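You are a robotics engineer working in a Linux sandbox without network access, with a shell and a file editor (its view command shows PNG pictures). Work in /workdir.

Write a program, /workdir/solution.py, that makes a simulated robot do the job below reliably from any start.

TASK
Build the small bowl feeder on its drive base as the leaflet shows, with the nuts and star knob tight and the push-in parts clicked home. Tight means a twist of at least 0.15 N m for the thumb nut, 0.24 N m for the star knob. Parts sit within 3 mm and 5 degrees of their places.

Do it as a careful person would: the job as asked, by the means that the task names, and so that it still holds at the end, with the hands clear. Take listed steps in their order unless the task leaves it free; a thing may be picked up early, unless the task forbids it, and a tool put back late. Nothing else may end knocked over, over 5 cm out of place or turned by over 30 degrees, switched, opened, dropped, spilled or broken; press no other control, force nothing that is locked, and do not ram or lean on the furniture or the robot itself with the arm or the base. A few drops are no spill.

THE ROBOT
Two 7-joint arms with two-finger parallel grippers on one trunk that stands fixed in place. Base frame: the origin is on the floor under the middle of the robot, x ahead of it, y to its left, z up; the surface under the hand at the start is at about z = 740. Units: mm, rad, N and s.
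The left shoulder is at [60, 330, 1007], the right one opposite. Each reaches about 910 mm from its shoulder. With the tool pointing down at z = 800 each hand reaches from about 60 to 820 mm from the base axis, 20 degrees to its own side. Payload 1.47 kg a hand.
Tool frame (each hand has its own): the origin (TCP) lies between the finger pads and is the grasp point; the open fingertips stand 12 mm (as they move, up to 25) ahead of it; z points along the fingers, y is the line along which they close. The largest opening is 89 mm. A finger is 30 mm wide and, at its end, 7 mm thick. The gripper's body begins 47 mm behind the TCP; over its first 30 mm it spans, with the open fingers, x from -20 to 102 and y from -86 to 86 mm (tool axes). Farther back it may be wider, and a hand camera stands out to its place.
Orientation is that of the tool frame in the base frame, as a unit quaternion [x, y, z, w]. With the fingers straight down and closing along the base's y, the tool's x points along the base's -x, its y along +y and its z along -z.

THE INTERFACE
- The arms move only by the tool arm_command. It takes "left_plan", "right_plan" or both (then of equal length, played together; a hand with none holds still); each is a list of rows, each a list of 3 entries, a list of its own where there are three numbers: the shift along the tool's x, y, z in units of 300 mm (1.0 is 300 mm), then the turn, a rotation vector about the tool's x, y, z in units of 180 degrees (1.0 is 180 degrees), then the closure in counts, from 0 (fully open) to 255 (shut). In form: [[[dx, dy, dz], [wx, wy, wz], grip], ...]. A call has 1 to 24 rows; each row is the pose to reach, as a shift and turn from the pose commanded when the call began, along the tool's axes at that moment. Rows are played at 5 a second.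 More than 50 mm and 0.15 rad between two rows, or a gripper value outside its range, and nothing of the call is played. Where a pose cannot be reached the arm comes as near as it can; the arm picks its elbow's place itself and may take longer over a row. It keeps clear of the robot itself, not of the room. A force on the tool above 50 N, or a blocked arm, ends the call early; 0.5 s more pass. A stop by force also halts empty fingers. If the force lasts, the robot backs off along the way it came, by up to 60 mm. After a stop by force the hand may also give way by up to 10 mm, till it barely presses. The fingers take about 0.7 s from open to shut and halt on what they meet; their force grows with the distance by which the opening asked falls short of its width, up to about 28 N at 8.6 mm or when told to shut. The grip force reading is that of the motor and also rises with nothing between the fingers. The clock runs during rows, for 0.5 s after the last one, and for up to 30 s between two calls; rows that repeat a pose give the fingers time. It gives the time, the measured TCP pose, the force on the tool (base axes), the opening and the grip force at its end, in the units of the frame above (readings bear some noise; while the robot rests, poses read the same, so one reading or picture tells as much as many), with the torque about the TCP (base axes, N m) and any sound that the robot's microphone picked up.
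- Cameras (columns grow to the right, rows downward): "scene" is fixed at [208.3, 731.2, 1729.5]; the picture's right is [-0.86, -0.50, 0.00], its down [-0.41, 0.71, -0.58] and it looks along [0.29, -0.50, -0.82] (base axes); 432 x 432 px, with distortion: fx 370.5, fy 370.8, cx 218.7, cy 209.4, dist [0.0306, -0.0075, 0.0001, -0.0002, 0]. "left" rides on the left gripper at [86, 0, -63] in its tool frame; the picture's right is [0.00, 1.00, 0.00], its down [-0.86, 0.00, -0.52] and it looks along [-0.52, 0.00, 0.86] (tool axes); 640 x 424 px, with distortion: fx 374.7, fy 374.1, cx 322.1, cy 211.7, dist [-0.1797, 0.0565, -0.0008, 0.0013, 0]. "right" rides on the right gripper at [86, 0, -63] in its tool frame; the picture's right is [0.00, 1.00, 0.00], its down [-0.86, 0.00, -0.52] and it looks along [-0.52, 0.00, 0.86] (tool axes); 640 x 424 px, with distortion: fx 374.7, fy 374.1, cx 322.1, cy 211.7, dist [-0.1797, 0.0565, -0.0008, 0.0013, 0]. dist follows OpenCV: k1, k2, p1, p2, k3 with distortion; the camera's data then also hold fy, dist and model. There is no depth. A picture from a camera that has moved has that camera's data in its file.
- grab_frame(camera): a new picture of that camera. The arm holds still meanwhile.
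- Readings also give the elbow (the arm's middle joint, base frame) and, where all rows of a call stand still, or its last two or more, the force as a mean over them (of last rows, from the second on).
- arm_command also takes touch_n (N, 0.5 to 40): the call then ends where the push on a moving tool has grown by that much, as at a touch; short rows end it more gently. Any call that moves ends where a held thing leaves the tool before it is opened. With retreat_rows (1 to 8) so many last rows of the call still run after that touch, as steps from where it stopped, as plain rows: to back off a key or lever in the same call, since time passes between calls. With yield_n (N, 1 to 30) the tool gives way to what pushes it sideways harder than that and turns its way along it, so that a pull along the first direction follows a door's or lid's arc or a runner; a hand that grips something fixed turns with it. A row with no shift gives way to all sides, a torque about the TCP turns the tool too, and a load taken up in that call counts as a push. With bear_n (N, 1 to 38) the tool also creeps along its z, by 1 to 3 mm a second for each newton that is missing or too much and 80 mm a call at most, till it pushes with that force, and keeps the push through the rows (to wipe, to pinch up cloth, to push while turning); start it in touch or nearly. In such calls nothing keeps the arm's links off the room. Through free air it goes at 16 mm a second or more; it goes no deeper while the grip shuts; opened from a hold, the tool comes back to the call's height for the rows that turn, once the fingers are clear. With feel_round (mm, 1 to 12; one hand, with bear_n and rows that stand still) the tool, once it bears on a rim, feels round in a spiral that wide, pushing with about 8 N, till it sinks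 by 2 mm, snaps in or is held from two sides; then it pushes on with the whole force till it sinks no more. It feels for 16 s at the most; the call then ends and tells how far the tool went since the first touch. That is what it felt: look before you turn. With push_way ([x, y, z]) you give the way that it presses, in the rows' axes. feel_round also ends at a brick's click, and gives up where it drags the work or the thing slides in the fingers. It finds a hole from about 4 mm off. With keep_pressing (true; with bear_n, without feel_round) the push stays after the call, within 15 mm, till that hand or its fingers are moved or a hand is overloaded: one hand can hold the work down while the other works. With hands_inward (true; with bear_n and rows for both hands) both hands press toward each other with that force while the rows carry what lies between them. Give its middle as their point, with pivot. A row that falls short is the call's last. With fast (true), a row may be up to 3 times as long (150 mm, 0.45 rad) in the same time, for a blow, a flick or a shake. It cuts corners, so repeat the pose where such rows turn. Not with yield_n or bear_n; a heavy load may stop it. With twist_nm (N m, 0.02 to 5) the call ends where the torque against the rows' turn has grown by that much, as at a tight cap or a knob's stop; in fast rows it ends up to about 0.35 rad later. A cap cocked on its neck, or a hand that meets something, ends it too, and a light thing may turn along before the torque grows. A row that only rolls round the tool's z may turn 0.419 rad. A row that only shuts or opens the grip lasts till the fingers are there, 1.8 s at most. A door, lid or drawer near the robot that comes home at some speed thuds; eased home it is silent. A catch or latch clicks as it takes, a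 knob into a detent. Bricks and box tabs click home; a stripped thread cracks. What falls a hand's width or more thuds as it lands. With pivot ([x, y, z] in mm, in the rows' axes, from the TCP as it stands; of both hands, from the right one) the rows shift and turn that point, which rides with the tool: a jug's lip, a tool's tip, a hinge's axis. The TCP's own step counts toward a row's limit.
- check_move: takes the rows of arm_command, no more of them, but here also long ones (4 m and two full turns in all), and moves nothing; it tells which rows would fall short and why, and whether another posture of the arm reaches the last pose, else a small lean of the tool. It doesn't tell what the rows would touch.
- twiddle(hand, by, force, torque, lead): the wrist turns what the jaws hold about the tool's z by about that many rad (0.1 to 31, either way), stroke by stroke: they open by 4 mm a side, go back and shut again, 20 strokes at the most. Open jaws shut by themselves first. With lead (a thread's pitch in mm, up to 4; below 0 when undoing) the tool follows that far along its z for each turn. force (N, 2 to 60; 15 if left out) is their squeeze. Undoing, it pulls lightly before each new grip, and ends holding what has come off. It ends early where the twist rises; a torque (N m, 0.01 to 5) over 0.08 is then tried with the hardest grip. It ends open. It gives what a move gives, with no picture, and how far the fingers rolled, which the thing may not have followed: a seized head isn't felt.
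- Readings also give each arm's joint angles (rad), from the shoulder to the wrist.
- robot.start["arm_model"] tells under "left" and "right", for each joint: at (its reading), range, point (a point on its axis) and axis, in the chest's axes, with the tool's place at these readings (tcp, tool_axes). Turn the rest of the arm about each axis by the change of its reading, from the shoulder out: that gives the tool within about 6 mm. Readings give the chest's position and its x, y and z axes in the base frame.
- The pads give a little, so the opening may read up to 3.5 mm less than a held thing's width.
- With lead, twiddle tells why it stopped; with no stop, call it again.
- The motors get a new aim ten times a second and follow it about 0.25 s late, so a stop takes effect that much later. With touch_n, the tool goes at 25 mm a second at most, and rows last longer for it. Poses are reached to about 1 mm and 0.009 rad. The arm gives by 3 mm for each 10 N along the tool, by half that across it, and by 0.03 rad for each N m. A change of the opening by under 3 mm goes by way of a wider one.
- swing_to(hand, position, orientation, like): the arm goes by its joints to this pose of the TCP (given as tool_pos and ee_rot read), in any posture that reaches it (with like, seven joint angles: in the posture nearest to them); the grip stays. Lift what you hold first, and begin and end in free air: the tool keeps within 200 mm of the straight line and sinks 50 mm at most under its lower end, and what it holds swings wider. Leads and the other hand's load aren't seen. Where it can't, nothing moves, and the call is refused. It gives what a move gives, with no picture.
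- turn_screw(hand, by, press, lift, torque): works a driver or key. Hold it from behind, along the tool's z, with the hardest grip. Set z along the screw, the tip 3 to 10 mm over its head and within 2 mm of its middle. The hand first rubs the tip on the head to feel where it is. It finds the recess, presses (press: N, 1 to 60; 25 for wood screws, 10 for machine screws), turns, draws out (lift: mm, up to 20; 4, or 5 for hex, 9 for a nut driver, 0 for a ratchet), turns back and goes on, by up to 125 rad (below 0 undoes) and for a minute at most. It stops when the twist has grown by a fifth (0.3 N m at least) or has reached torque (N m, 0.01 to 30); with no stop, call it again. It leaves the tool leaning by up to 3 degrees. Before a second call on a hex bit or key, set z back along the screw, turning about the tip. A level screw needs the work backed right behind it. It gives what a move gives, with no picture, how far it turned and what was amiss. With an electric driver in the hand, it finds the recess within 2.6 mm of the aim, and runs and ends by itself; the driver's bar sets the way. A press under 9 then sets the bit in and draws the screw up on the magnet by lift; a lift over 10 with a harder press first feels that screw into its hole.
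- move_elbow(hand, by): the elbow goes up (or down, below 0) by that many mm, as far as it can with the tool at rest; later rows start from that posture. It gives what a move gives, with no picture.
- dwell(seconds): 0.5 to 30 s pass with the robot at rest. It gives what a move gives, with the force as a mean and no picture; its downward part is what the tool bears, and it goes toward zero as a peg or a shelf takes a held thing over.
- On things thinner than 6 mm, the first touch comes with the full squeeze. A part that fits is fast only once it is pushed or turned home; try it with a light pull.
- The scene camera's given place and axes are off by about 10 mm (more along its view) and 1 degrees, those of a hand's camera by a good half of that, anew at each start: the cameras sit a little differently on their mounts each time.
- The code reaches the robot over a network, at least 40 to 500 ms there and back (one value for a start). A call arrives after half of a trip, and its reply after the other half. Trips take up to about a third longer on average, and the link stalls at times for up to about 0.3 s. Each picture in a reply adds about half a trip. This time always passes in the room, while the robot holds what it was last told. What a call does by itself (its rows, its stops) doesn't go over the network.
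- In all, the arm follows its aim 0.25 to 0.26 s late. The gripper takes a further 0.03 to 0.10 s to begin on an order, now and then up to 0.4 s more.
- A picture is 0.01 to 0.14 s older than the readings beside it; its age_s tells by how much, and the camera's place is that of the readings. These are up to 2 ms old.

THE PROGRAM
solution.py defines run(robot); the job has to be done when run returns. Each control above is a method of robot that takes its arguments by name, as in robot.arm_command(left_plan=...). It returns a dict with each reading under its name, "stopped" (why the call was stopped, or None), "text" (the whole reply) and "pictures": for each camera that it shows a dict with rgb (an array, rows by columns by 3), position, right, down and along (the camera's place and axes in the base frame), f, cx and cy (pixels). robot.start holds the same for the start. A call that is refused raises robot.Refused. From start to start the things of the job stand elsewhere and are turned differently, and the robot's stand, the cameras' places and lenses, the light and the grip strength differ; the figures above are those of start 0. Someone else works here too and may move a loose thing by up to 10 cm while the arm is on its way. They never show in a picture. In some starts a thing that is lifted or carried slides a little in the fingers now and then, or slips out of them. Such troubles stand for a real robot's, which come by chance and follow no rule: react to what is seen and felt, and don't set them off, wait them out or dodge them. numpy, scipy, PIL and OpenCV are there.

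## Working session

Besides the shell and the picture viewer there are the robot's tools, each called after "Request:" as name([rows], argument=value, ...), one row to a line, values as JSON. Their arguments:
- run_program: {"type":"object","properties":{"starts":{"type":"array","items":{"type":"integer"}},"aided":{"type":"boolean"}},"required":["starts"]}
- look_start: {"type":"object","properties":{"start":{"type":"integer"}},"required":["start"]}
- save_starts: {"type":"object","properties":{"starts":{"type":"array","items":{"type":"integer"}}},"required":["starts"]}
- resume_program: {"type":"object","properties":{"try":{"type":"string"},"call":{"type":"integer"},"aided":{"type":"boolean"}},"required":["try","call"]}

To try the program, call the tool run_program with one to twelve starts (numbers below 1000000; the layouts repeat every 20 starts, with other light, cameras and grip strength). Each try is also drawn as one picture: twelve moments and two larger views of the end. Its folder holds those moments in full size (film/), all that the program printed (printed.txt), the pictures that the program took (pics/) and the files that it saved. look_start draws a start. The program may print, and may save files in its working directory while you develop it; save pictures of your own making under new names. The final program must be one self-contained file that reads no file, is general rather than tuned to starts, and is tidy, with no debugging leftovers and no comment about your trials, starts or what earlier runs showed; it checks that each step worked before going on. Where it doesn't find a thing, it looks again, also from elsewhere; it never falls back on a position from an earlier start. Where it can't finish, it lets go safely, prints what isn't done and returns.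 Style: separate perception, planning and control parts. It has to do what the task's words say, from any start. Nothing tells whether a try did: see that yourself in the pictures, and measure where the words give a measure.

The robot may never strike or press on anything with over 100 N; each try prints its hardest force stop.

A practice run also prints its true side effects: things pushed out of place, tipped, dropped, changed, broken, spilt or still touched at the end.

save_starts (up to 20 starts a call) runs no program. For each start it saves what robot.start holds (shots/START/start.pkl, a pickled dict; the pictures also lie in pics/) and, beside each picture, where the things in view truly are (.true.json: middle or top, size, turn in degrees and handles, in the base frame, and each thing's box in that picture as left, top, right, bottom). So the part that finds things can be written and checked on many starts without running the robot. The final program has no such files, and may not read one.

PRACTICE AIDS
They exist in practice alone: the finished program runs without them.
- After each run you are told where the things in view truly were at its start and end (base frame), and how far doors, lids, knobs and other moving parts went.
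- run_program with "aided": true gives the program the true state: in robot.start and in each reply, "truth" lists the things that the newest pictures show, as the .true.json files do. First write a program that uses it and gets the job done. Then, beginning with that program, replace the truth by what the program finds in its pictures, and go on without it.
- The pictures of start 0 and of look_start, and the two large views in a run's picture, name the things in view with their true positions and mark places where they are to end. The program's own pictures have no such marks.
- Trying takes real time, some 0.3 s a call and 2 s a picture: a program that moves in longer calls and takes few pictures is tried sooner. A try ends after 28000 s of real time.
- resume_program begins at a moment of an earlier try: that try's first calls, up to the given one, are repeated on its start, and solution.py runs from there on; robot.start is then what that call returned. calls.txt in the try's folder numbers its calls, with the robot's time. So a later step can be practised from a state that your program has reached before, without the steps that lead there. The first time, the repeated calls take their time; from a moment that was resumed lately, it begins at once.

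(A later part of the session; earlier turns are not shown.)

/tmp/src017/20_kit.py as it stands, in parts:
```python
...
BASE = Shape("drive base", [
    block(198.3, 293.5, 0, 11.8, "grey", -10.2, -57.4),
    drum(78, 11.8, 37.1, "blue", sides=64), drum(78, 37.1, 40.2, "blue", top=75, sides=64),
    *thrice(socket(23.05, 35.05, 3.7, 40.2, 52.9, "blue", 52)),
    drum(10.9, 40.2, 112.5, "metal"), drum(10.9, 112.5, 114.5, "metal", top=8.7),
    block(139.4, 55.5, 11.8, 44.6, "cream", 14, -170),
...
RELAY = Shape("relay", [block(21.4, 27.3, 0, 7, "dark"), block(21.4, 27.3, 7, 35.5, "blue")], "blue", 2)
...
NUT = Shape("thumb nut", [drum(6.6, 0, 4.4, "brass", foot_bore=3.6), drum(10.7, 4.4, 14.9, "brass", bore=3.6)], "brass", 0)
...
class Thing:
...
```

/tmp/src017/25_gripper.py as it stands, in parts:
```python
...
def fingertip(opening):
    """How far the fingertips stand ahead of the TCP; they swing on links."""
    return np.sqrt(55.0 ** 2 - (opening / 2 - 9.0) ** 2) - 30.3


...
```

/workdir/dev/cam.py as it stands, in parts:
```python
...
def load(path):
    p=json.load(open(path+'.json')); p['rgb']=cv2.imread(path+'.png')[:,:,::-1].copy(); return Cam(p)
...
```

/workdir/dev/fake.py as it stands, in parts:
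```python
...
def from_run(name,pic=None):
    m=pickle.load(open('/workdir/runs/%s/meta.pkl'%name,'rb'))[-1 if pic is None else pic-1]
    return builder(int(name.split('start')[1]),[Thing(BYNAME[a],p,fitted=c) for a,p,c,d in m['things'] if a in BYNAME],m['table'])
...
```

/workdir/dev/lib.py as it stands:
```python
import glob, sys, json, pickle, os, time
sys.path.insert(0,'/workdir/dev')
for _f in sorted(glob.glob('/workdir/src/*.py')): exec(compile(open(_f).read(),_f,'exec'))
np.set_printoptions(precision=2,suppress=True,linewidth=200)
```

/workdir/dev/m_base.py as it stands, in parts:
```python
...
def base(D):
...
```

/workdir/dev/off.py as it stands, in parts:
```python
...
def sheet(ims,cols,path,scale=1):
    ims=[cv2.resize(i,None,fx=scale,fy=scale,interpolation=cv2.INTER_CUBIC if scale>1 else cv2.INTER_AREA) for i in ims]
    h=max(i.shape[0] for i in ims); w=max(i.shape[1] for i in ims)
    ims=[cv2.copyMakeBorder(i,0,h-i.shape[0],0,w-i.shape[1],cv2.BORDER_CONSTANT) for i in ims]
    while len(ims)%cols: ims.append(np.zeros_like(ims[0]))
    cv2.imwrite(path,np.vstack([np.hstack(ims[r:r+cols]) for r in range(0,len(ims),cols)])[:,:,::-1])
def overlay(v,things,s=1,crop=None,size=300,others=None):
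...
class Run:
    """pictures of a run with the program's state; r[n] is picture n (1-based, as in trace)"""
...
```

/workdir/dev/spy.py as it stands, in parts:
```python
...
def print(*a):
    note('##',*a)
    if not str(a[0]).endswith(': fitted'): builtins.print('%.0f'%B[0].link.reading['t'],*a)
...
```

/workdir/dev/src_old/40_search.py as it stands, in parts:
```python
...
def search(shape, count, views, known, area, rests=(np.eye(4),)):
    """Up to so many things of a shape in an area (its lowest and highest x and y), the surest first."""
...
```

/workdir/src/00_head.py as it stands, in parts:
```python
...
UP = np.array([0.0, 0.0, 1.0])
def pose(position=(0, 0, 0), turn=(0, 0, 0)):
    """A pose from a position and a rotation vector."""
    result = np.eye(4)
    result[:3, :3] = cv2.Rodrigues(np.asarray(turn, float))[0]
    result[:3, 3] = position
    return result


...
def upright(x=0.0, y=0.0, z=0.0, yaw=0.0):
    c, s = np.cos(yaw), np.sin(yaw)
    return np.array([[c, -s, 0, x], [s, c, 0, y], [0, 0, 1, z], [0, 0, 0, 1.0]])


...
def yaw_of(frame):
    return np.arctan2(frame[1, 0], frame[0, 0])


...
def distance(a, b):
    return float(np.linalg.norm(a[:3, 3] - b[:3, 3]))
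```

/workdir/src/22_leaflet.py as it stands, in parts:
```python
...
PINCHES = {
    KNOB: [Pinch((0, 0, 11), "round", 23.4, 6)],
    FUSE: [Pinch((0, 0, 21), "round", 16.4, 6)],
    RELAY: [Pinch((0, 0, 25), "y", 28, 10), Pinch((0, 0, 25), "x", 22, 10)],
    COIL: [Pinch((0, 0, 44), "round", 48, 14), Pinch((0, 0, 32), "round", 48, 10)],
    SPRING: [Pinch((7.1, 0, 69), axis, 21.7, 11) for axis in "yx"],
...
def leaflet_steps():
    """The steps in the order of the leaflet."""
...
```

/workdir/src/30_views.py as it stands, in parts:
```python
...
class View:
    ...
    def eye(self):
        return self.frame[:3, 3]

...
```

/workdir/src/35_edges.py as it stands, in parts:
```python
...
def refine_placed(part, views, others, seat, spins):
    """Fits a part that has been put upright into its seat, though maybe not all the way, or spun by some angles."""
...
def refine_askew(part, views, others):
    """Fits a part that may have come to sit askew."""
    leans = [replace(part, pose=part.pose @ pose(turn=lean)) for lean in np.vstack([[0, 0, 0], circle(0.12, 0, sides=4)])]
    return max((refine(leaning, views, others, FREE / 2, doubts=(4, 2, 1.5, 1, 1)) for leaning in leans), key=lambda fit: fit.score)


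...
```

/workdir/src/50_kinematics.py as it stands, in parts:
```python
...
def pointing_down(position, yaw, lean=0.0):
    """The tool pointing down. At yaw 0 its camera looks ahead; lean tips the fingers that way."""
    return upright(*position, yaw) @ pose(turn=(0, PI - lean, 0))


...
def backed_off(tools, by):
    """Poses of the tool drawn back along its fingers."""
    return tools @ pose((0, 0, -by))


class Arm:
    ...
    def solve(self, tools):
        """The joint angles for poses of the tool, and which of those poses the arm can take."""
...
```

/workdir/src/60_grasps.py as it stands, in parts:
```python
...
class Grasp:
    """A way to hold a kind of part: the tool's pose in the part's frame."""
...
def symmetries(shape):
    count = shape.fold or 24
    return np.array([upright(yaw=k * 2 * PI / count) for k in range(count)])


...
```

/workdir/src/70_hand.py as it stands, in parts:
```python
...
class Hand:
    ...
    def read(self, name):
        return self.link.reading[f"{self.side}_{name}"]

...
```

```bash
cd /workdir/dev; cat > t17.py <<'E'
from fake import *
b=from_run('022_start37')
print(b.bench.base.pose.round(2))
for t in b.bench.things: print(t.shape.name,t.pose[:3,3].round(),t.fitted,t.lost)
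step=[s for s in b.steps if s.shape is NUT and s not in b.parts][0]
part=[t for t in b.bench.things if t.shape is NUT and not t.fitted and distance(t.pose,b.seat(step))<20][0]
seat,pinch=b.seat(step),PINCHES[NUT][0]
grasp = Grasp(part.shape, pinch, pointing_down(pinch.point + (fingertip(pinch.width) - pinch.depth + 1.5) * UP, 0), 0)
at=upright(*seat[:2,3],part.pose[2,3],yaw_of(part.pose))
tools=at@symmetries(NUT)@grasp.pose
for arm in b.hands:
    x,y,z=np.einsum("ni,nij->jn", arm.shoulder - tools[:, :3, 3], tools[:, :3, :3])
    print(arm.shoulder,arm.wrist,arm.span,np.hypot(np.hypot(x, y) - np.hypot(*arm.wrist[:2]), z - arm.wrist[2])[:3],grasp.standoff)
    for by in (0,10,20,30,50):
        j,ok=arm.solve(backed_off(tools,by)); print(by,ok.astype(int), j[:3].round(2))
E
OMP_NUM_THREADS=1 python t17.py; tail -30 ../runs/022_start37/trace.txt
```

```text
[[  1.    -0.    -0.   630.03]
 [  0.     1.     0.     5.29]
 [  0.    -0.     1.   740.  ]
 [  0.     0.     0.     1.  ]]
drive base [630.   5. 740.] False False
leaflet [900. 144. 740.] False False
feeder bowl [646. 407. 740.] False False
armature plate [629.   5. 856.] True False
magnet coil [630.   5. 780.] True False
rack [ 715. -360.  740.] False False
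centre cone [ 440. -383.  740.] False False
feed rail [ 520. -510.  740.] False False
spring pack [604.  50. 780.] True False
level switch [ 656. -286.  740.] False False
spring pack [681.   6. 780.] True False
spring pack [604. -39. 780.] True False
thumb nut [681.  -2. 870.] False False
speed knob [ 598. -165.  787.] True False
thumb nut [ 455. -280.  740.] False False
fuse [ 643. -165.  786.] True False
thumb nut [ 542. -416.  740.] False False
rail sensor [ 573. -213.  740.] False False
star knob [ 423. -131.  740.] False False
relay [ 689. -165.  787.] True False
square post [ 715. -420.  744.] False False
rail pillar [ 715. -360.  744.] False False
rail pillar [ 715. -300.  744.] False False
[  59.87  330.02 1006.8 ] [  59.78   46.92 -246.8 ] 644.8622140588599 [644.25 644.25 644.25] 50.0
0 [1 1 1 1 1 1 1 1 1 1 0 0 0 1 1 1 1 1 1 1 1 1 1 1] [[ 0.49  1.04  0.    0.64 -0.    1.46  0.24]
 [ 0.49  1.04  0.    0.64 -0.    1.46  0.5 ]
 [ 0.49  1.04  0.    0.64 -0.    1.46  0.77]]
10 [0 0 0 0 0 0 0 0 0 0 0 0 0 0 0 0 0 0 0 0 0 0 0 0] [[ 0.49  1.06  0.    0.62 -0.    1.5   0.24]
 [ 0.49  1.06  0.    0.62 -0.    1.5   0.5 ]
 [ 0.49  1.06  0.    0.62 -0.    1.5   0.77]]
20 [0 0 0 0 0 0 0 0 0 0 0 0 0 0 0 0 0 0 0 0 0 0 0 0] [[ 0.49  1.07  0.    0.62 -0.    1.54  0.24]
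 [ 0.49  1.07  0.    0.62 -0.    1.54  0.5 ]
 [ 0.49  1.07  0.    0.62 -0.    1.54  0.77]]
30 [0 0 0 0 0 0 0 0 0 0 0 0 0 0 0 0 0 0 0 0 0 0 0 0] [[ 0.49  1.07  0.    0.62 -0.    1.58  0.24]
 [ 0.49  1.07  0.    0.62 -0.    1.58  0.5 ]
 [ 0.49  1.07  0.    0.62 -0.    1.58  0.77]]
50 [0 0 0 0 0 0 0 0 0 0 0 0 0 0 0 0 0 0 0 0 0 0 0 0] [[ 0.49  1.1   0.    0.62 -0.    1.66  0.24]
 [ 0.49  1.1   0.    0.62 -0.    1.66  0.5 ]
 [ 0.49  1.1   0.    0.62 -0.    1.66  0.77]]
[  60.13 -329.98 1006.8 ] [  57.94  -49.26 -246.8 ] 644.9912648753989 [642.46 642.46 642.46] 50.0
0 [1 1 1 1 1 1 1 1 1 1 1 1 1 1 0 0 0 1 1 1 1 1 1 1] [[0.49 1.02 0.   0.68 0.   1.44 0.73]
 [0.49 1.02 0.   0.68 0.   1.44 0.47]
 [0.49 1.02 0.   0.68 0.   1.44 0.21]]
10 [1 1 1 1 1 1 1 1 1 1 1 1 1 1 0 0 0 1 1 1 1 1 1 1] [[0.49 1.03 0.   0.63 0.   1.48 0.73]
 [0.49 1.03 0.   0.63 0.   1.48 0.47]
 [0.49 1.03 0.   0.63 0.   1.48 0.21]]
20 [0 0 0 0 0 0 0 0 0 0 0 0 0 0 0 0 0 0 0 0 0 0 0 0] [[0.49 1.05 0.   0.62 0.   1.52 0.73]
 [0.49 1.05 0.   0.62 0.   1.52 0.47]
 [0.49 1.05 0.   0.62 0.   1.52 0.21]]
30 [0 0 0 0 0 0 0 0 0 0 0 0 0 0 0 0 0 0 0 0 0 0 0 0] [[0.49 1.06 0.   0.62 0.   1.56 0.73]
 [0.49 1.06 0.   0.62 0.   1.56 0.47]
 [0.49 1.06 0.   0.62 0.   1.56 0.21]]
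50 [0 0 0 0 0 0 0 0 0 0 0 0 0 0 0 0 0 0 0 0 0 0 0 0] [[0.49 1.07 0.   0.62 0.   1.64 0.73]
 [0.49 1.07 0.   0.62 0.   1.64 0.47]
 [0.49 1.07 0.   0.62 0.   1.64 0.21]]
 507  1026   held pic 79 [-0. -0.  0.] [ 0.  0. -0.] 0.45 368
 507  1026     seated armature plate pic 79 [-0.7 -0.2  0. ] 0.37 828
 507  1026     seated spring pack pic 79 [-0.2  0.  -0. ] 0.56 178
 507  1026     seated spring pack pic 79 [0. 0. 0.] 0.00 0
 507  1026     seated spring pack pic 79 [-0.5 -0.3 -0. ] 0.44 477
 508  1028     feel 3 [ 0.1 -0.6 15.5] F [-0.3, -0.2, -0.5] w 20.9 
 512  1033     feel 3 [-0.2 -0.   6.3] F [-0.6, -0.7, 0.2] w 20.9 
 516  1036     seated thumb nut pic 80 [-0.2 -0.4 -0. ] 0.43 291
 516  1036     placed pic 80 1 [-0.2 -0.4  5.5] (6.3) 0.43
 516  1036     seated armature plate pic 80 [ 0.2  0.2 -0. ] 0.40 1208
 516  1036     seated spring pack pic 80 [ 0.5  0.5 -0. ] 0.51 179
 516  1036     seated spring pack pic 80 [0. 0. 0.] 0.00 0
 516  1036     seated spring pack pic 80 [-0.  -0.5 -0. ] 0.45 352
 516  1036   inspect [ 0.3 -0.7  5.5] angle 0.0  (np.True_, np.True_, np.False_) 
 516  1036 ## thumb nut: no hand gets at it; trying again
 516  1036 ## thumb nut: no hand gets at it; trying again
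 516  1036 ## thumb nut: no hand gets at it; trying again
 516  1036 ## thumb nut: no hand gets at it; trying again
 516  1036 ## thumb nut: no hand gets at it; trying again
 516  1036 ## thumb nut: no hand gets at it; trying again
 516  1036 ## thumb nut: no hand gets at it; trying again
 516  1036 ## thumb nut: no hand gets at it; trying again
 516  1036 ## thumb nut: no hand gets at it; trying again
 516  1036 ## thumb nut: no hand gets at it; trying again
 516  1036 ## thumb nut: no hand gets at it; trying again
 516  1036 ## thumb nut: no hand gets at it; trying again
 516  1036 ## thumb nut: no hand gets at it; trying again
 516  1036 ## Stopping: the thumb nut could not be fitted.
 519  1045 ## Not fitted: thumb nut, thumb nut, thumb nut, feeder bowl, centre cone, star knob, rail pillar, rail pillar, feed rail, rail sensor, square post, level switch.
 519  1045 settle [[0.4298, 0.6559, 0.9012, 1.1469], [0.0037, 0.0052, 0.0058, 0.0077], [2.5, 3.0, 3.0, 3.0]]
```

```bash
cd /workdir/dev; cat > stand.py <<'E'
import pickle,glob,numpy as np,collections
d=collections.defaultdict(list)
for f in sorted(glob.glob('/workdir/runs/0[12]*/meta.pkl')):
    n=int(f.split('start')[1].split('/')[0])
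    m=pickle.load(open(f,'rb'))[-1]
    for a,p,c,l in m['things']:
        if a=='drive base': d[n%20].append((n,int(p[0,3]),int(p[1,3]),int(np.degrees(np.arctan2(p[1,0],p[0,0])))))
for k in sorted(d): print(k,sorted({x[0]:x for x in d[k]}.values()))
E
python stand.py
```

```text
0 [(0, 529, 155, 0), (20, 529, 155, 0), (40, 529, 155, 0)]
1 [(1, 580, 5, 0), (41, 580, 5, 0)]
2 [(2, 479, 55, 0), (42, 479, 55, 0)]
3 [(3, 529, 155, 0), (43, 530, 155, 0)]
4 [(4, 529, 5, 0), (44, 530, 5, 0)]
5 [(5, 480, 105, 0), (25, 480, 105, 0)]
6 [(6, 579, 105, 0), (46, 579, 105, 0)]
7 [(7, 479, 55, 0), (47, 479, 55, 0)]
8 [(8, 579, 55, 0), (48, 579, 55, 0)]
9 [(9, 479, -44, 0), (29, 480, -44, 0)]
10 [(10, 530, 105, 0), (50, 530, 105, 0)]
11 [(11, 479, 105, 0), (31, 480, 105, 0)]
12 [(12, 480, -44, 0), (32, 479, -44, 0)]
13 [(13, 579, 55, 0), (33, 580, 55, 0), (53, 580, 55, 0)]
14 [(14, 529, -44, 0), (34, 529, -44, 0)]
15 [(15, 529, 155, 0), (35, 529, 154, 0)]
16 [(16, 479, 5, 0)]
17 [(17, 629, 5, 0), (37, 630, 5, 0)]
18 [(18, 580, 105, 0), (38, 579, 105, 0)]
19 [(19, 530, 5, 0)]
```

```bash
cd /workdir; grep -n "relay" runs/022_start37/trace.txt | head -3; sed -n '/pick relay/,/pick magnet/p' runs/022_start37/trace.txt | cut -c1-170 | head -90
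```

```text
1:  53   117 survey [ 360. -700. 1060.  608.] base 0.44 leaflet 0.95 bowl 0.70 plate 0.69 coil 0.68 rack 0.52 cone 0.76 rail 0.68 pack 0.60 switch 0.60 pack 0.59 pack 0.58 nut 0.77 knob 0.76 nut 0.74 fuse 0.72 nut 0.70 sensor 0.63 knob 0.56 relay 0.48 post 1.00 pillar 1.00 pillar 1.00 [630.    5.3  -0. ] tilt 0 yaw 0
34: 112   241 pick relay [ 877.5 -360.7    0. ] tilt 0 yaw 112 right cost 14.2 grip 2.2 lean -26 -> -26 to [ 620. -380.    0.] tilt 0 yaw 120
35: 115   272   confirm relay pic 25 [-2.7 -0.2 -0. ] 0.41
 112   241 pick relay [ 877.5 -360.7    0. ] tilt 0 yaw 112 right cost 14.2 grip 2.2 lean -26 -> -26 to [ 620. -380.    0.] tilt 0 yaw 120
 115   272   confirm relay pic 25 [-2.7 -0.2 -0. ] 0.41
 120   279   gripped 22.0
 123   285   held pic 26 [-3.1  0.   6.3] [0. 0. 0.] 0.40 525
 128   292   set down [ 620.8 -381.4   -0. ] tilt 0 yaw 121 0.36 lost
 128   292   relocate relay pic 28 [ 620.8 -381.4   -0. ] tilt 0 yaw 121
 139   313   check cone 0.70/1423 rail 0.63/3368 switch 0.57/1926 nut 0.70/387 knob 0.75/398 nut 0.69/385 fuse 0.69/169 nut 0.72/396 sensor 0.64/335 relay 0.53/847! post 
 139   313     identify relay [ 622.6 -380.8    0. ] tilt 0 yaw -60 0.56
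 139   313     identify relay [ 572.7 -286.4  235.9] tilt 177 yaw 1 -0.09
 139   313     identify relay [ 557.6 -202.9  157.8] tilt 91 yaw -101 0.47
 139   313     identify relay [ 732.7 -388.4  215.7] tilt 1 yaw 180 -0.07
 139   313     identify relay [ 561.5 -472.5  209. ] tilt 2 yaw 175 -0.08
 139   313   relocated relay [ 622.6 -380.8    0. ] tilt 0 yaw -60 pic 30 
 139   313 pick relay [ 622.6 -380.8    0. ] tilt 0 yaw -60 right cost 0.1 grip 0.0 lean 0 -> 0 to [ 688.2 -164.7   46. ] tilt 0 yaw -180
 145   340   confirm relay pic 31 [-0.4 -0.  -0. ] 0.48
 150   347   gripped 27.9
 153   353   held pic 32 [-0.  0.  0.] [-0.  0. -0.] 0.25 718
 154   357     feel 3 [-0.1  0.3 11.3] F [-0.4, 1.0, -0.8] w 27.9 
 156   360     feel 3 [ 0.  -0.2  5.8] F [0.3, -0.6, -0.9] w 27.9 
 157   361     feel 8 [ 0.1 -0.2  5.3] F [1.2, 0.1, 0.3] w 27.9 
 158   363     feel 8 [ 0.  -0.3  5.2] F [0.9, 0.0, -0.3] w 27.9 
 159   365     feel 12 [ 0.2 -0.1  4.2] F [0.5, -0.1, 0.3] w 27.9 
 160   368     feel 16 [-0.3 -0.2  3.2] F [-0.2, -0.3, 0.3] w 27.9 
 161   370    call arm_command snap  
 161   370     feel 20 [ 0.  -0.2  0.1] F [-4.4, -0.7, 13.0] w 27.9 latched
 166   374     seated relay pic 33 [-0.9 -0.3 -0. ] 0.40 449
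 166   374     placed pic 33 1 [-0.9 -0.3 -0. ] (0.1) 0.40
 173   387     seated relay pic 35 [-0.1 -0.2 -0. ] 0.37 1294
 173   387     placed pic 35 3 [-0.1 -0.2 -0. ] (0.1) 0.37
 173   387     askew [-1.9  0.2  0.3] 7.5 deg 0.47
 173   387   inspect [-4.3  0.4  0.4] angle 7.4  (np.False_, np.False_, np.False_) latched
 173   387 pick relay [ 683.9 -164.3   46.4] tilt 7 yaw 180 right cost 0.3 grip 0.0 lean 7 -> 0 to [ 688.2 -164.7   46. ] tilt 0 yaw -180
 176   394   confirm relay pic 36 [ 0.8 -0.1 -0. ] 0.47
 181   401   gripped 28.2
 182   403    call arm_command pop  
 184   404   held pic 37 [-0.  -0.  13.1] [-0. -0.  0.] 0.27 647
 185   405     feel 3 [-0.5  0.2 11.7] F [0.2, 0.0, -0.2] w 28.2 
 189   409     feel 3 [0.1 0.3 9.9] F [-0.5, 0.6, -0.7] w 28.2 
 194   414     feel 3 [-1.1 -0.1  9.5] F [-0.2, -1.0, -0.9] w 28.2 
 198   418     feel 3 [ 0.7 -0.7  5.8] F [-0.6, -0.1, 0.4] w 28.2 
 199   420     feel 8 [ 0.6 -0.3  5.6] F [-1.6, 0.6, 0.3] w 28.2 
 200   422     feel 12 [ 0.2 -0.3  5.7] F [-0.6, 0.6, 0.7] w 28.2 
 205   427     feel 3 [ 1.7  0.7 10.3] F [-0.3, 0.3, 0.1] w 28.2 
 210   433     feel 3 [-1.5 -0.2  5.2] F [0.6, -0.1, 0.5] w 28.2 
 211   434     feel 8 [-1.5  0.   5.2] F [-0.8, -0.6, 1.9] w 28.2 
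 212   436     feel 12 [-1.6  0.2  5.1] F [-1.2, -0.3, 1.4] w 28.2 
 213   439     feel 16 [-1.7  0.3  5. ] F [-0.8, -0.2, 1.1] w 28.2 
 214   442     feel 20 [-1.9  0.1  4.7] F [0.0, 0.1, 0.8] w 28.2 
 215   444     feel 26 [-1.7  0.3  3.6] F [-10.1, -2.1, 18.4] w 28.2 
 222   452     feel 3 [ 2.3 -0.5  8.9] F [0.1, -0.5, -0.8] w 28.2 
 227   458     feel 3 [-1.   1.9  9.3] F [0.3, -0.1, 0.1] w 28.2 
 232   463     feel 3 [-0.9 -2.   9.4] F [0.2, -0.1, 0.8] w 28.2 
 237   468     feel 3 [1.7 0.4 4.8] F [-0.3, -0.1, 0.0] w 28.2 
 238   470     feel 8 [2.4 0.5 5. ] F [-0.6, -0.2, 1.2] w 28.2 
 239   472     feel 12 [2.3 0.5 4.9] F [0.2, -0.5, 0.5] w 28.2 
 240   474     feel 16 [2.2 0.4 4.9] F [-0.4, -0.1, 1.4] w 28.2 
 241   477     feel 20 [2.1 0.5 4.7] F [-1.0, -2.0, 1.9] w 28.2 
 242   479     feel 26 [1.8 0.6 4.3] F [-9.7, -3.8, 18.6] w 28.2 
 248   485     feel 3 [-1.5  0.4  3.5] F [0.3, -2.4, -0.3] w 28.2 
 249   487     feel 8 [-2.   0.4  3.3] F [-0.8, -2.6, 0.4] w 28.2 
 250   489     feel 12 [-2.   0.4  3. ] F [-5.0, -3.8, 10.9] w 28.2 
 252   492     feel 16 [-2.9  0.6  1.4] F [-8.3, -4.8, 17.9] w 28.2 
 254   494     feel 20 [-3.9  0.4 -2.8] F [-9.1, -4.2, 18.9] w 28.2 
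 256   497     feel 26 [-4.2  0.2 -3.7] F [-6.2, -2.5, 19.3] w 28.2 
 262   503     seated relay pic 38 [-0.  -0.5 -0. ] 0.47 271
 262   503     placed pic 38 1 [-0.  -0.5 -4.5] (-3.7) 0.47
 269   516     seated relay pic 40 [-0.1 -0.4 -0. ] 0.34 649
 269   516     placed pic 40 3 [-0.1 -0.4 -4.7] (-3.7) 0.34
 269   516     askew [ 3.5 -1.8 -0.1] 14.0 deg 0.42
 269   516   inspect [ 6.2 -5.  -4.4] angle 13.7  (np.False_, np.False_, np.False_) 
 269   516 pick relay [ 694.4 -169.7   41.6] tilt 13 yaw -175 right cost 5.5 grip 1.2 lean -10 -> 7 to [ 580. -340.    0.] tilt 0 yaw 150
 274   553   confirm relay pic 41 [0.2 1.3 0. ] 0.39
 279   561   gripped 29.7
 282   566   held pic 42 [-21.7  -0.3  -1.7] [  0.2 -47.1  -0.2] 0.34 538
 287   574   set down [ 540.3 -317.     0. ] tilt 0 yaw 149 0.18 lost
 287   574   relocate relay pic 44 [ 540.3 -317.     0. ] tilt 0 yaw 149
 297   592   check cone 0.71/1391 rail 0.73/3272 switch 0.55/1913 nut 0.71/404 knob 0.70/736 nut 0.70/395 fuse 0.61/304 nut 0.73/393 sensor 0.65/448 relay 0.02/890! post 
 297   592     identify relay [ 590.6 -348.2   11.2] tilt 90 yaw -168 0.65
 297   592     identify relay [ 504.6 -419.6  197. ] tilt 1 yaw -180 -0.08
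 297   592     identify relay [ 489.3 -230.1  217.2] tilt 4 yaw -179 -0.10
 297   592     identify relay [ 664.2 -317.1  242.6] tilt 178 yaw -180 -0.11
 297   592     identify relay [ 550.  -217.4  210.7] tilt 177 yaw 1 0.03
 307   628     identify relay [ 590.8 -348.2   11.5] tilt 91 yaw 169 0.63
 307   628   relocated relay [ 590.8 -348.2   11.5] tilt 91 yaw 169 pic 49 
 307   628 pick relay [ 590.8 -348.2   11.5] tilt 91 yaw 169 right cost 17.6 grip 2.6 lean 1 -> -75 to [ 620.  -384.6    2.8] tilt 15 yaw -90
 310   661   confirm relay pic 50 [ 0.1  0.2 -0. ] 0.51
 313   666   gripped 28.3
 316   672   held pic 51 [-2.3 -0.   0.6] [-0.  0.  0.] 0.38 667
 321   678   set down [ 620.7 -383.9   -0. ] tilt 0 yaw -89 0.56 
 321   678 pick relay [ 620.7 -383.9   -0. ] tilt 0 yaw -89 right cost 0.2 grip 0.0 lean 0 -> 0 to [ 688.2 -164.7   46. ] tilt 0 yaw -180
```

```bash
cd /workdir; sed -n '/^def refine(/,$p' src/35_edges.py; grep -n "RELAY" -A4 src/20_kit.py | head -30
```

```text
def refine(thing, views, others, leeway=ON_TABLE, pivot=None, doubts=(5, 2, 1.5, 1, 1)):
    """Moves a thing till its edges lie on those of the pictures.

    The leeway tells how far it may shift along and turn about the pivot's axes, or else its own.
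    The score is the share of its visible edges that the pictures show."""
    if pivot is None:
        pivot, leeway = thing.pose @ pose(thing.shape.centre), leeway * [1, 1, 1, 1, 1, thing.shape.fold > 0]
    thing, so_far = replace(thing, score=0.0, seen=0.0), np.zeros(6)
    for doubt in doubts:
        matches = match_edges(thing, views, others, doubt)
        if not matches:
            return thing
        step = robust_step(np.vstack([match.influence(pivot) for match in matches]), matches, doubt, leeway, so_far)
        so_far += step
        thing.pose = pivot @ pose(step[:3], step[3:]) @ inverse(pivot) @ thing.pose
        pivot = shifted(pivot, pivot[:3, :3] @ step[:3])
    lengths = np.concatenate([match.lengths for match in matches])
    hits = np.concatenate([match.hits for match in matches])
    thing.score, thing.seen = lengths @ hits / lengths.sum(), 3 * lengths.sum()
    return thing


def refine_height(thing, views, others, rises):
    """Fits of a thing that can only have moved up or down, each from another height."""
    return [refine(replace(thing, pose=shifted(thing.pose, rise * UP)), views, others, 3 * np.eye(6)[2], pose(thing.middle))
            for rise in rises]


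def refine_seated(thing, views, others):
    """Fits a part that rests in its seat, where it has a little play; a tall one may lean there."""
    lean = 0.02 * (thing.shape.height > 80)
    return refine(thing, views, others, np.array([1, 1, 0, lean, lean, 0.1 * (thing.shape.fold > 0)]), thing.pose)


def refine_placed(part, views, others, seat, spins):
    """Fits a part that has been put upright into its seat, though maybe not all the way, or spun by some angles."""
    height = part.pose[2, 3] - seat[2, 3]
    fits = [fit for spin in spins for fit in refine_height(
        replace(part, pose=upright(*seat[:3, 3], yaw_of(part.pose) + spin)), views, others, (height, 0, 6))]
    seen = max(fits, key=lambda fit: fit.score - 0.002 * abs(fit.pose[2, 3] - part.pose[2, 3]))
    if abs(seen.pose[2, 3] - seat[2, 3]) < 1.8:
        seen.pose[2, 3] = seat[2, 3]
    return refine_seated(seen, views, others)


def refine_askew(part, views, others):
    """Fits a part that may have come to sit askew."""
    leans = [replace(part, pose=part.pose @ pose(turn=lean)) for lean in np.vstack([[0, 0, 0], circle(0.12, 0, sides=4)])]
    return max((refine(leaning, views, others, FREE / 2, doubts=(4, 2, 1.5, 1, 1)) for leaning in leans), key=lambda fit: fit.score)


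def telling_edges(thing, rival, views, others):
    """How far the pictures bear out those edges of a thing that a rival pose of it lacks; below 0 they speak against it."""
    evidence = 0.0
    for match in match_edges(thing, views, others, 1):
        pixels, theirs = match.view.project(match.points), match.view.project(edge_points(rival, match.view, others)[0])
        own = np.linalg.norm(pixels[:, None] - theirs, axis=2).min(1, initial=99) > 4
        evidence += (own * match.lengths) @ (match.hits - 0.3)
    return evidence


def reversed_fit(thing, views, others):
    """The fit of a thing the other way round, if the pictures speak for that; else None."""
    for rival in thing.reversals():
        rival = refine(rival, views, others, np.array([2, 2, 0, 0, 0, 0]), pose(thing.middle), (4, 2, 1.5, 1, 1))
        if rival.score > thing.score - 0.05 and telling_edges(rival, thing, views, others) > telling_edges(thing, rival, views, others) + 2:
            return rival
    return None


def calibrate(things, views, others, doubts):
    """Corrects the places of things on the table together with how the cameras sit on their mounts."""
    cameras = list(dict.fromkeys(view.camera for view in views))
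    leeway = np.r_[np.tile(MOUNT_LEEWAY, len(cameras)), np.tile(ON_TABLE, len(things))]
    for doubt in doubts:
        matches, rows = [], []
        for k, thing in enumerate(things, len(cameras)):
            for match in match_edges(thing, views, [other for other in things + others if other is not thing], doubt):
                row = np.zeros((len(match.misses), len(leeway) // 6, 6))
                row[:, cameras.index(match.view.camera)] = -match.influence(match.view.frame)
                row[:, k] = match.influence(thing.pose)
                matches.append(match)
                rows.append(row.reshape(len(row), -1))
        so_far = np.r_[np.ravel([[c.offset[:3, 3], rotation_vector(c.offset)] for c in cameras]), np.zeros(6 * len(things))]
        steps = robust_step(np.vstack(rows), matches, doubt, leeway, so_far).reshape(-1, 2, 3)
        for camera, step in zip(cameras, steps):
            camera.offset = camera.offset @ pose(*step)
        for thing, step in zip(things, steps[len(cameras):]):
            thing.pose = thing.pose @ pose(*step)
51:RELAY = Shape("relay", [block(21.6, 27.5, 0, 8, "dark"), block(21.6, 27.5, 8, 35.3, "blue")], "blue", 2)
52-COIL = Shape("magnet coil", [drum(24.1, 0, 2, "metal", foot_bore=11.8, sides=32), drum(22, 2, 54, "orange", sides=32),
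53-                             drum(24.1, 54, 55.6, "metal", bore=11.8, sides=32)], "orange", 0)
54-SPRING = Shape("spring pack", [
55-    block(32.8, 21.5, 0, 22, "metal"), Solid(oblong(5.8, 19, 22, -6.7), oblong(5.8, 19, 62.5, 6.9), "blue"),
--
89:LOOSE = {BOWL: 1, PLATE: 1, COIL: 1, SPRING: 3, SWITCH: 1, RELAY: 1, RAIL: 1, CONE: 1, STAR: 1, NUT: 3, KNOB: 1,
90-         SENSOR: 1, FUSE: 1}
91-
92-
93-@dataclass(eq=False)
```

```bash
cd /workdir/dev; cat > t18.py <<'E'
from off import *
r=Run('022_start37')
vs=[r[n] for n in (33,34,35)]
things=vs[-1].things
part=[t for t in things if t.shape is RELAY][0]; others=[t for t in things if t is not part]
base=[t for t in things if t.shape is BASE][0]
seat=base.pose@[s for s in leaflet_steps() if s.shape is RELAY][0].seat
seen=refine_placed(part,vs,others,seat,(0,)); ask=refine_askew(seen,vs,others)
print(seen.score,seen.seen,ask.score,ask.seen)
sheet([overlay(v,[],crop=seen,size=330) if False else overlay(v,[t] if t else [Thing(NUT,np.eye(4))],crop=seen,size=330,others=others) for t in (None,seen,ask) for v in vs],3,'/workdir/v/a.png')
E
OMP_NUM_THREADS=1 python t18.py
```

```text
0.37507214218473467 1294.5653323471647 0.4609414597448695 1323.1338562221233
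```

View /workdir/v/a.png

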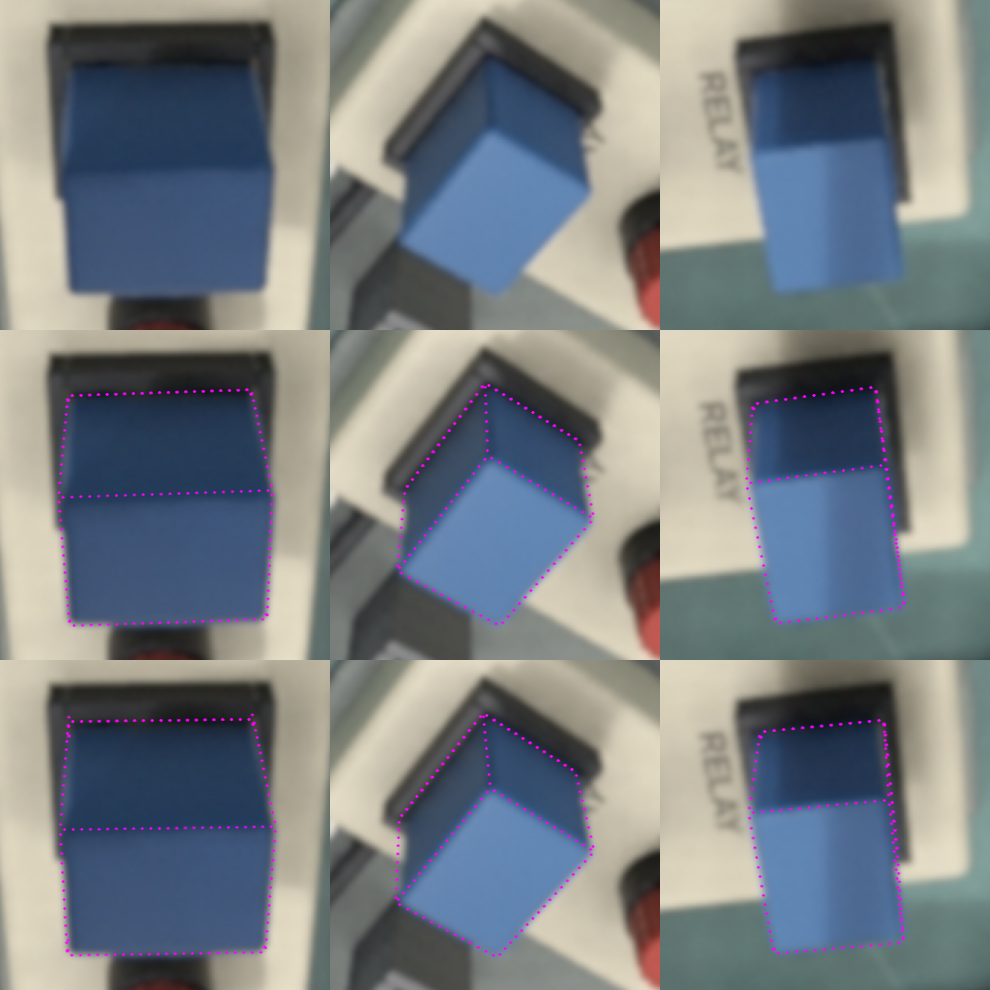

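```bash
cd /workdir; cat > dev/askews.py <<'E'
import glob,re
rows=[]
for f in sorted(glob.glob('/workdir/runs/0[12]*/trace.txt')):
    L=open(f).read().split('\n'); name=''
    for i,l in enumerate(L):
        m=re.search(r' pick (.*?) \[',l)
        if m: name=m.group(1)
        if 'askew' in l:
            p=L[i-1]; a=float(l.split()[-1]); s=float(p.split()[-1]); ins=[x for x in L[i+1:i+9] if 'inspect' in x][:1]
            if a>s+0.04: print(f.split('/')[3],name,'|',p[p.index('[') :],'|',l[l.index('['):],'|','latched' if ins and 'latched' in ins[0] else '')
            rows.append((name,a-s))
import collections,numpy as np
d=collections.defaultdict(list)
for n,x in rows: d[n].append(x)
for n in d: print(n,len(d[n]),np.percentile(d[n],[50,90,100]).round(2))
E
python dev/askews.py
```

```text
018_start1 speed knob | [-0.2  1.  -0. ] (0.3) 0.52 | [ 0.2 -0.9  1.6] 0.3 deg 0.70 | latched
018_start1 fuse | [0.2 0.6 0. ] (0.9) 0.51 | [ 0.7 -0.5  1.5] 2.0 deg 0.63 | latched
018_start1 relay | [-0.5 -0.5 -0. ] (0.7) 0.45 | [0.3 0.5 1.2] 1.0 deg 0.54 | latched
018_start1 rail sensor | [-1.4  2.5  3.2] (-0.3) 0.53 | [-0.1 -1.3 -2.5] 0.5 deg 0.71 | latched
018_start10 speed knob | [ 0.2  0.8 -0. ] (0.5) 0.49 | [-0.3 -0.6  1. ] 0.7 deg 0.58 | latched
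018_start10 fuse | [ 0.2  0.5 -0. ] (1.3) 0.52 | [ 0.6 -0.3  1. ] 0.8 deg 0.61 | latched
018_start11 speed knob | [-0.1 -0.6 -0. ] (0.5) 0.60 | [0.1 0.4 0.9] 0.5 deg 0.71 | latched
018_start11 fuse | [-0.   0.3  0. ] (0.8) 0.43 | [-0.1 -0.3  0.8] 2.0 deg 0.51 | latched
018_start11 relay | [-0.3  0.1  3.5] (2.8) 0.44 | [-0.3 -0.1 -0.8] 0.5 deg 0.49 | 
018_start11 rail sensor | [1.  0.3 5. ] (5.6) 0.21 | [ 1.3 -0.4 -1.7] 16.8 deg 0.33 | 
018_start11 rail sensor | [-1.   0.6 -0. ] (-0.2) 0.40 | [ 0.6  0.4 -0.8] 4.1 deg 0.46 | 
018_start12 speed knob | [-0.7  0.1 -0. ] (0.5) 0.49 | [ 0.5 -0.1  1.1] 0.5 deg 0.64 | latched
018_start12 fuse | [ 0.8  0.2 -0. ] (0.9) 0.44 | [-0.  -0.1  0.8] 1.7 deg 0.55 | latched
018_start12 relay | [-0.3  0.1 -0. ] (0.0) 0.47 | [ 0.6 -0.1  0.5] 2.1 deg 0.54 | latched
018_start12 rail sensor | [0.8 0.4 2.3] (-0.0) 0.17 | [0.3 3.5 1.9] 5.2 deg 0.27 | 
018_start12 rail sensor | [1.2 0.3 2.6] (3.7) 0.38 | [-0.4  2.1  3.3] 1.3 deg 0.58 | 
018_start12 rail sensor | [-1.  -0.9 -0. ] (5.9) 0.17 | [-0.7  3.3  2.2] 5.5 deg 0.22 | 
018_start13 speed knob | [ 0.6 -0.9 -0. ] (0.7) 0.49 | [-0.5  0.8  1.7] 0.2 deg 0.75 | latched
018_start14 speed knob | [ 0.2 -0.5 -0. ] (0.4) 0.55 | [-0.1  0.4  1.1] 0.3 deg 0.74 | latched
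018_start14 fuse | [ 0.1 -0.7 -0. ] (0.8) 0.57 | [0.4 0.3 1.1] 1.0 deg 0.71 | latched
018_start15 speed knob | [-0.3 -0.1  0. ] (0.4) 0.56 | [0.3 0.1 0.6] 0.1 deg 0.65 | latched
018_start15 fuse | [-0.6  0.7 -0. ] (0.8) 0.62 | [ 0.8 -0.4  1.4] 0.4 deg 0.71 | latched
018_start15 relay | [0.1 0.2 0. ] (-0.0) 0.54 | [ 0.1 -0.3  0.8] 0.1 deg 0.62 | latched
018_start3 speed knob | [-0.1  0.3  0. ] (0.7) 0.39 | [ 0.2 -0.3  0.7] 0.4 deg 0.48 | latched
018_start3 fuse | [ 0.1 -0.1  0. ] (0.4) 0.45 | [-0.2  0.5  0.7] 0.4 deg 0.50 | latched
018_start4 speed knob | [-0.6  0.3 -0. ] (0.6) 0.55 | [ 0.5 -0.2  0.9] 0.0 deg 0.65 | latched
018_start4 fuse | [-0.1 -0.5  0. ] (0.7) 0.55 | [0.4 0.3 1.1] 0.5 deg 0.64 | latched
018_start4 rail sensor | [-0.5  0.  -0. ] (-0.2) 0.68 | [ 0.4 -0.2  0.5] 1.5 deg 0.74 | latched
018_start6 speed knob | [ 0.6 -0.8 -0. ] (0.4) 0.49 | [-0.5  0.5  1.1] 0.4 deg 0.67 | latched
018_start6 fuse | [-0.8  0.1 -0. ] (2.0) 0.52 | [ 0.8 -0.1  1.1] 0.8 deg 0.62 | latched
018_start7 speed knob | [-0.8  0.1 -0. ] (0.7) 0.42 | [ 0.6 -0.1  1.2] 0.3 deg 0.57 | latched
018_start7 fuse | [-0.6  0.9 -0. ] (0.4) 0.56 | [ 0.6 -0.4  1. ] 0.4 deg 0.63 | latched
018_start8 speed knob | [-0.3 -0.3  0. ] (0.5) 0.65 | [0.1 0.3 0.8] 0.3 deg 0.75 | latched
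018_start8 fuse | [ 0.1  0.9 -0. ] (0.7) 0.66 | [ 0.4 -0.8  0.9] 1.3 deg 0.76 | latched
020_start16 speed knob | [ 0.2 -0.8 -0. ] (0.3) 0.53 | [-0.3  0.6  1.1] 0.5 deg 0.73 | latched
020_start16 fuse | [-0.4  0.8 -0. ] (0.6) 0.62 | [ 0.4 -0.5  0.9] 0.2 deg 0.68 | latched
020_start17 speed knob | [-0.6 -0.2  0. ] (0.5) 0.49 | [0.6 0.3 1.1] 0.3 deg 0.67 | latched
020_start17 fuse | [-0.1  0.1  0. ] (0.8) 0.45 | [ 0.6 -0.1  1.1] 0.4 deg 0.55 | latched
020_start18 speed knob | [-0.  -0.5  0. ] (0.3) 0.57 | [0.  0.7 1.4] 0.4 deg 0.73 | latched
020_start18 fuse | [ 0.1 -0.5 -0. ] (0.8) 0.54 | [0.2 0.5 1.3] 0.3 deg 0.63 | latched
020_start19 speed knob | [-0.2  0.7 -0. ] (0.5) 0.51 | [ 0.2 -0.7  1.2] 0.3 deg 0.67 | latched
020_start19 fuse | [-0.3 -0.3  0. ] (0.7) 0.53 | [0.5 0.3 0.8] 1.2 deg 0.64 | latched
020_start20 speed knob | [-0.5 -0.6 -0. ] (0.4) 0.55 | [0.3 0.6 1.3] 0.6 deg 0.70 | latched
020_start20 fuse | [ 0.2 -1.1 -0. ] (0.7) 0.41 | [-0.1  0.5  1.1] 0.8 deg 0.56 | latched
020_start25 speed knob | [-0.5  0.2  0. ] (0.2) 0.49 | [ 0.6 -0.3  1.2] 0.6 deg 0.63 | latched
020_start25 fuse | [0. 0. 0.] (0.3) 0.47 | [ 0.1 -0.   0.9] 2.2 deg 0.57 | latched
020_start25 relay | [-0.7 -0.2 -0. ] (-0.0) 0.55 | [0.3 0.4 0.7] 0.7 deg 0.60 | latched
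020_start29 speed knob | [-0.6  0.2  0. ] (0.4) 0.53 | [ 0.5 -0.3  1.2] 0.5 deg 0.65 | latched
020_start29 fuse | [-0.5  0.2 -0. ] (0.7) 0.52 | [0.5 0.2 0.9] 0.5 deg 0.62 | latched
020_start29 relay | [ 0.2 -0.  -0. ] (-0.2) 0.50 | [0.2 0.  0.4] 1.5 deg 0.56 | latched
020_start31 speed knob | [ 0.4 -0.7  0. ] (0.7) 0.53 | [-0.4  0.6  1.3] 0.3 deg 0.74 | latched
020_start31 fuse | [-0.1  0.3  2. ] (2.3) 0.57 | [0.  0.3 0.7] 0.1 deg 0.64 | latched
020_start31 fuse | [-0.5  0.5 -0. ] (2.0) 0.51 | [ 0.7 -0.3  1.6] 0.5 deg 0.65 | latched
020_start31 rail sensor | [-0.3  0.   2.3] (-0.2) 0.46 | [-1.7 -0.4 -2.7] 1.5 deg 0.64 | latched
020_start31 level switch | [ 1.5 -0.2 -3. ] (-0.0) 0.34 | [-0.1  1.4  2.4] 1.1 deg 0.54 | 
020_start31 level switch | [ 2.7  0.2 -4.9] (-0.3) 0.34 | [-0.1  2.4  4.4] 0.6 deg 0.66 | 
020_start32 speed knob | [-0.6  0.4 -0. ] (0.4) 0.60 | [ 0.4 -0.3  0.9] 0.4 deg 0.72 | latched
020_start32 fuse | [ 0.9 -0.6 -0. ] (0.8) 0.54 | [0.  0.7 1. ] 1.6 deg 0.69 | latched
020_start32 relay | [ 0.2  0.  -0. ] (-0.2) 0.57 | [ 0.4 -0.   0.5] 1.6 deg 0.65 | latched
020_start33 speed knob | [-0.5 -0.8  0. ] (0.5) 0.53 | [0.2 0.9 1.5] 0.2 deg 0.66 | latched
020_start33 fuse | [ 0.4  1.4 -0. ] (1.8) 0.40 | [ 0.4 -1.1  3. ] 5.5 deg 0.58 | latched
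020_start33 fuse | [-0.2  0.3  0. ] (1.4) 0.49 | [ 0.5 -0.3  1.2] 1.0 deg 0.57 | latched
020_start33 relay | [-0.6  0.  -0. ] (0.1) 0.49 | [0.5 0.1 0.7] 1.2 deg 0.56 | latched
020_start33 rail sensor | [-1.2  0.1 -0. ] (-0.1) 0.58 | [ 0.3 -0.5  0.5] 1.9 deg 0.64 | latched
020_start34 speed knob | [ 0.5 -0.6  0. ] (0.5) 0.45 | [-0.3  0.7  1.5] 0.2 deg 0.69 | latched
020_start34 fuse | [ 0.4 -0.8 -0. ] (0.7) 0.47 | [0.2 0.6 1.2] 1.0 deg 0.64 | latched
020_start34 relay | [-0.3  0.1  0. ] (-0.1) 0.54 | [0.3 0.  0.7] 1.1 deg 0.62 | latched
020_start34 rail sensor | [-0.9 -0.   0. ] (0.1) 0.71 | [-0.   0.2  0.6] 0.4 deg 0.76 | latched
020_start35 speed knob | [-0.5  0.4 -0. ] (0.3) 0.55 | [ 0.4 -0.4  0.9] 0.3 deg 0.68 | latched
020_start35 fuse | [-0.4 -0.2  0. ] (0.6) 0.45 | [ 0.4 -0.2  1.3] 1.9 deg 0.57 | latched
022_start37 speed knob | [-0.7 -0.3 -0. ] (0.2) 0.46 | [0.7 0.1 1.2] 0.3 deg 0.61 | latched
022_start37 fuse | [-0.1  0.1  0. ] (0.9) 0.45 | [ 0.4 -0.2  1.1] 1.1 deg 0.56 | latched
022_start37 relay | [-0.1 -0.2 -0. ] (0.1) 0.37 | [-1.9  0.2  0.3] 7.5 deg 0.47 | latched
022_start37 relay | [-0.1 -0.4 -4.7] (-3.7) 0.34 | [ 3.5 -1.8 -0.1] 14.0 deg 0.42 | 
022_start37 relay | [ 0.1 -0.2 -0. ] (-0.1) 0.35 | [0.6 0.2 1.3] 0.4 deg 0.45 | latched
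022_start38 speed knob | [-0.1 -0.8  0. ] (0.6) 0.59 | [0.1 0.7 1.2] 0.5 deg 0.74 | latched
022_start38 fuse | [ 0.5 -0.8 -0. ] (0.5) 0.55 | [0.2 0.4 1.1] 1.5 deg 0.69 | latched
022_start38 relay | [-0.1 -0.1  2.7] (1.5) 0.44 | [-0.8  0.1 -1.4] 3.9 deg 0.65 | latched
022_start40 speed knob | [-0.8 -0.2  0. ] (0.3) 0.43 | [0.8 0.4 1.6] 0.6 deg 0.64 | latched
022_start40 fuse | [-0.4 -0.6  0. ] (0.2) 0.44 | [0.6 0.3 1.4] 2.0 deg 0.55 | latched
022_start40 rail sensor | [-1.5  0.  -0. ] (0.1) 0.52 | [-0.1  0.1  0.9] 1.4 deg 0.61 | latched
022_start41 speed knob | [-0.  -0.7  0. ] (1.4) 0.58 | [-0.   0.7  1.2] 0.3 deg 0.74 | latched
022_start41 fuse | [ 0.6  0.6 -0. ] (0.8) 0.54 | [ 0.1 -0.7  1.2] 0.9 deg 0.65 | latched
022_start41 feed rail | [ 1.4 -1.5 -2.8] (0.3) 0.44 | [-0.7  0.7  2.8] 4.0 deg 0.71 | 
022_start41 rail sensor | [-0.7  0.3 -0. ] (0.0) 0.65 | [-0.2  0.3  0.6] 1.1 deg 0.73 | latched
022_start42 speed knob | [ 0.4  0.9 -0. ] (0.4) 0.43 | [-0.2 -0.9  1.4] 0.9 deg 0.53 | latched
022_start42 fuse | [0.1 0.3 2.1] (2.1) 0.56 | [0.1 0.1 0.5] 2.1 deg 0.65 | latched
022_start42 fuse | [ 0.1  0.1 -0. ] (2.7) 0.52 | [0.4 0.2 1.4] 1.9 deg 0.67 | latched
022_start42 relay | [-0.4 -0.6 -0. ] (-0.1) 0.57 | [0.2 0.4 0.6] 1.3 deg 0.62 | latched
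022_start43 speed knob | [-0.5 -0.7 -0. ] (0.5) 0.48 | [0.4 0.6 1.1] 0.3 deg 0.56 | latched
022_start43 fuse | [-0.3  0.7  0. ] (1.0) 0.47 | [ 0.1 -0.8  1.4] 1.1 deg 0.60 | latched
022_start43 feed rail | [0.7 0.1 2.3] (-0.0) 0.38 | [-0.2  0.4 -2.1] 5.8 deg 0.63 | 
022_start44 speed knob | [-0.3  0.9 -0. ] (0.4) 0.42 | [ 0.2 -0.7  1.3] 0.9 deg 0.59 | latched
022_start44 fuse | [-0.5  0.5  0. ] (0.9) 0.54 | [ 0.6 -0.5  1.4] 0.5 deg 0.63 | latched
022_start44 relay | [-0.1  0.4 -0. ] (-0.1) 0.42 | [ 0.5 -0.4  0.7] 1.8 deg 0.49 | latched
022_start44 rail sensor | [-1.3  0.5 -0. ] (-0.0) 0.56 | [-0.2 -0.4  0.7] 1.5 deg 0.62 | latched
022_start46 speed knob | [-0.8  0.5 -0. ] (0.7) 0.56 | [ 0.6 -0.5  1.2] 0.5 deg 0.71 | latched
022_start46 fuse | [ 0.7 -0.2  0. ] (0.9) 0.37 | [-0.5  0.4  1.4] 1.0 deg 0.57 | latched
022_start46 relay | [-0.   0.5 -0. ] (0.0) 0.41 | [-0.3 -0.3  1.2] 1.2 deg 0.54 | latched
022_start46 rail sensor | [ 0.6 -0.5 -0. ] (-0.1) 0.54 | [-0.7  0.6  1.1] 3.2 deg 0.69 | latched
022_start47 speed knob | [-0.2  0.4 -0. ] (0.7) 0.63 | [ 0.2 -0.3  0.8] 0.2 deg 0.76 | latched
022_start47 fuse | [-0.2 -0.  -0. ] (0.7) 0.53 | [0.3 0.4 0.8] 1.1 deg 0.63 | latched
022_start48 speed knob | [ 0.5 -0.7 -0. ] (0.1) 0.45 | [-0.5  0.7  1.5] 0.3 deg 0.72 | latched
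022_start48 fuse | [ 0.3 -0.9 -0. ] (0.6) 0.52 | [0.3 0.6 1.2] 1.0 deg 0.63 | latched
022_start48 relay | [-0.7  0.1 -0. ] (-0.0) 0.47 | [ 1.3 -0.1  0.9] 1.7 deg 0.59 | latched
022_start48 feed rail | [ 0.9  0.4 -0. ] (0.2) 0.56 | [-0.6  0.  -0. ] 5.0 deg 0.71 | 
022_start50 speed knob | [ 0.7 -0.7  0. ] (0.6) 0.49 | [-0.5  0.6  1.4] 0.9 deg 0.66 | latched
022_start50 fuse | [ 1.3 -0.4 -0. ] (1.0) 0.40 | [-0.7  0.5  1.4] 0.5 deg 0.60 | latched
022_start50 rail sensor | [-1.7  2.5  3.3] (0.0) 0.35 | [-0.3 -1.8 -2.7] 2.2 deg 0.64 | latched
022_start53 speed knob | [ 0.4 -0.6  0. ] (0.5) 0.49 | [-0.4  0.6  1.3] 0.5 deg 0.70 | latched
022_start53 fuse | [-0.8 -0.2 -0. ] (1.0) 0.52 | [0.7 0.  1.2] 0.2 deg 0.62 | latched
022_start53 feed rail | [ 1.2  0.  -2.3] (0.3) 0.44 | [-0.7  0.5  2.2] 3.9 deg 0.66 | 
022_start53 rail sensor | [-0.6 -0.2 -0. ] (-0.1) 0.66 | [-0.2  0.2  0.6] 0.8 deg 0.74 | latched
speed knob 36 [0.15 0.21 0.27]
fuse 39 [0.1  0.15 0.2 ]
relay 38 [0.04 0.1  0.21]
rail pillar 64 [0.   0.02 0.03]
rail sensor 35 [0.04 0.17 0.29]
armature plate 2 [0.01 0.01 0.01]
feed rail 5 [0.22 0.26 0.27]
magnet coil 1 [0. 0. 0.]
star knob 1 [0.02 0.02 0.02]
level switch 3 [0.2  0.3  0.32]
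```

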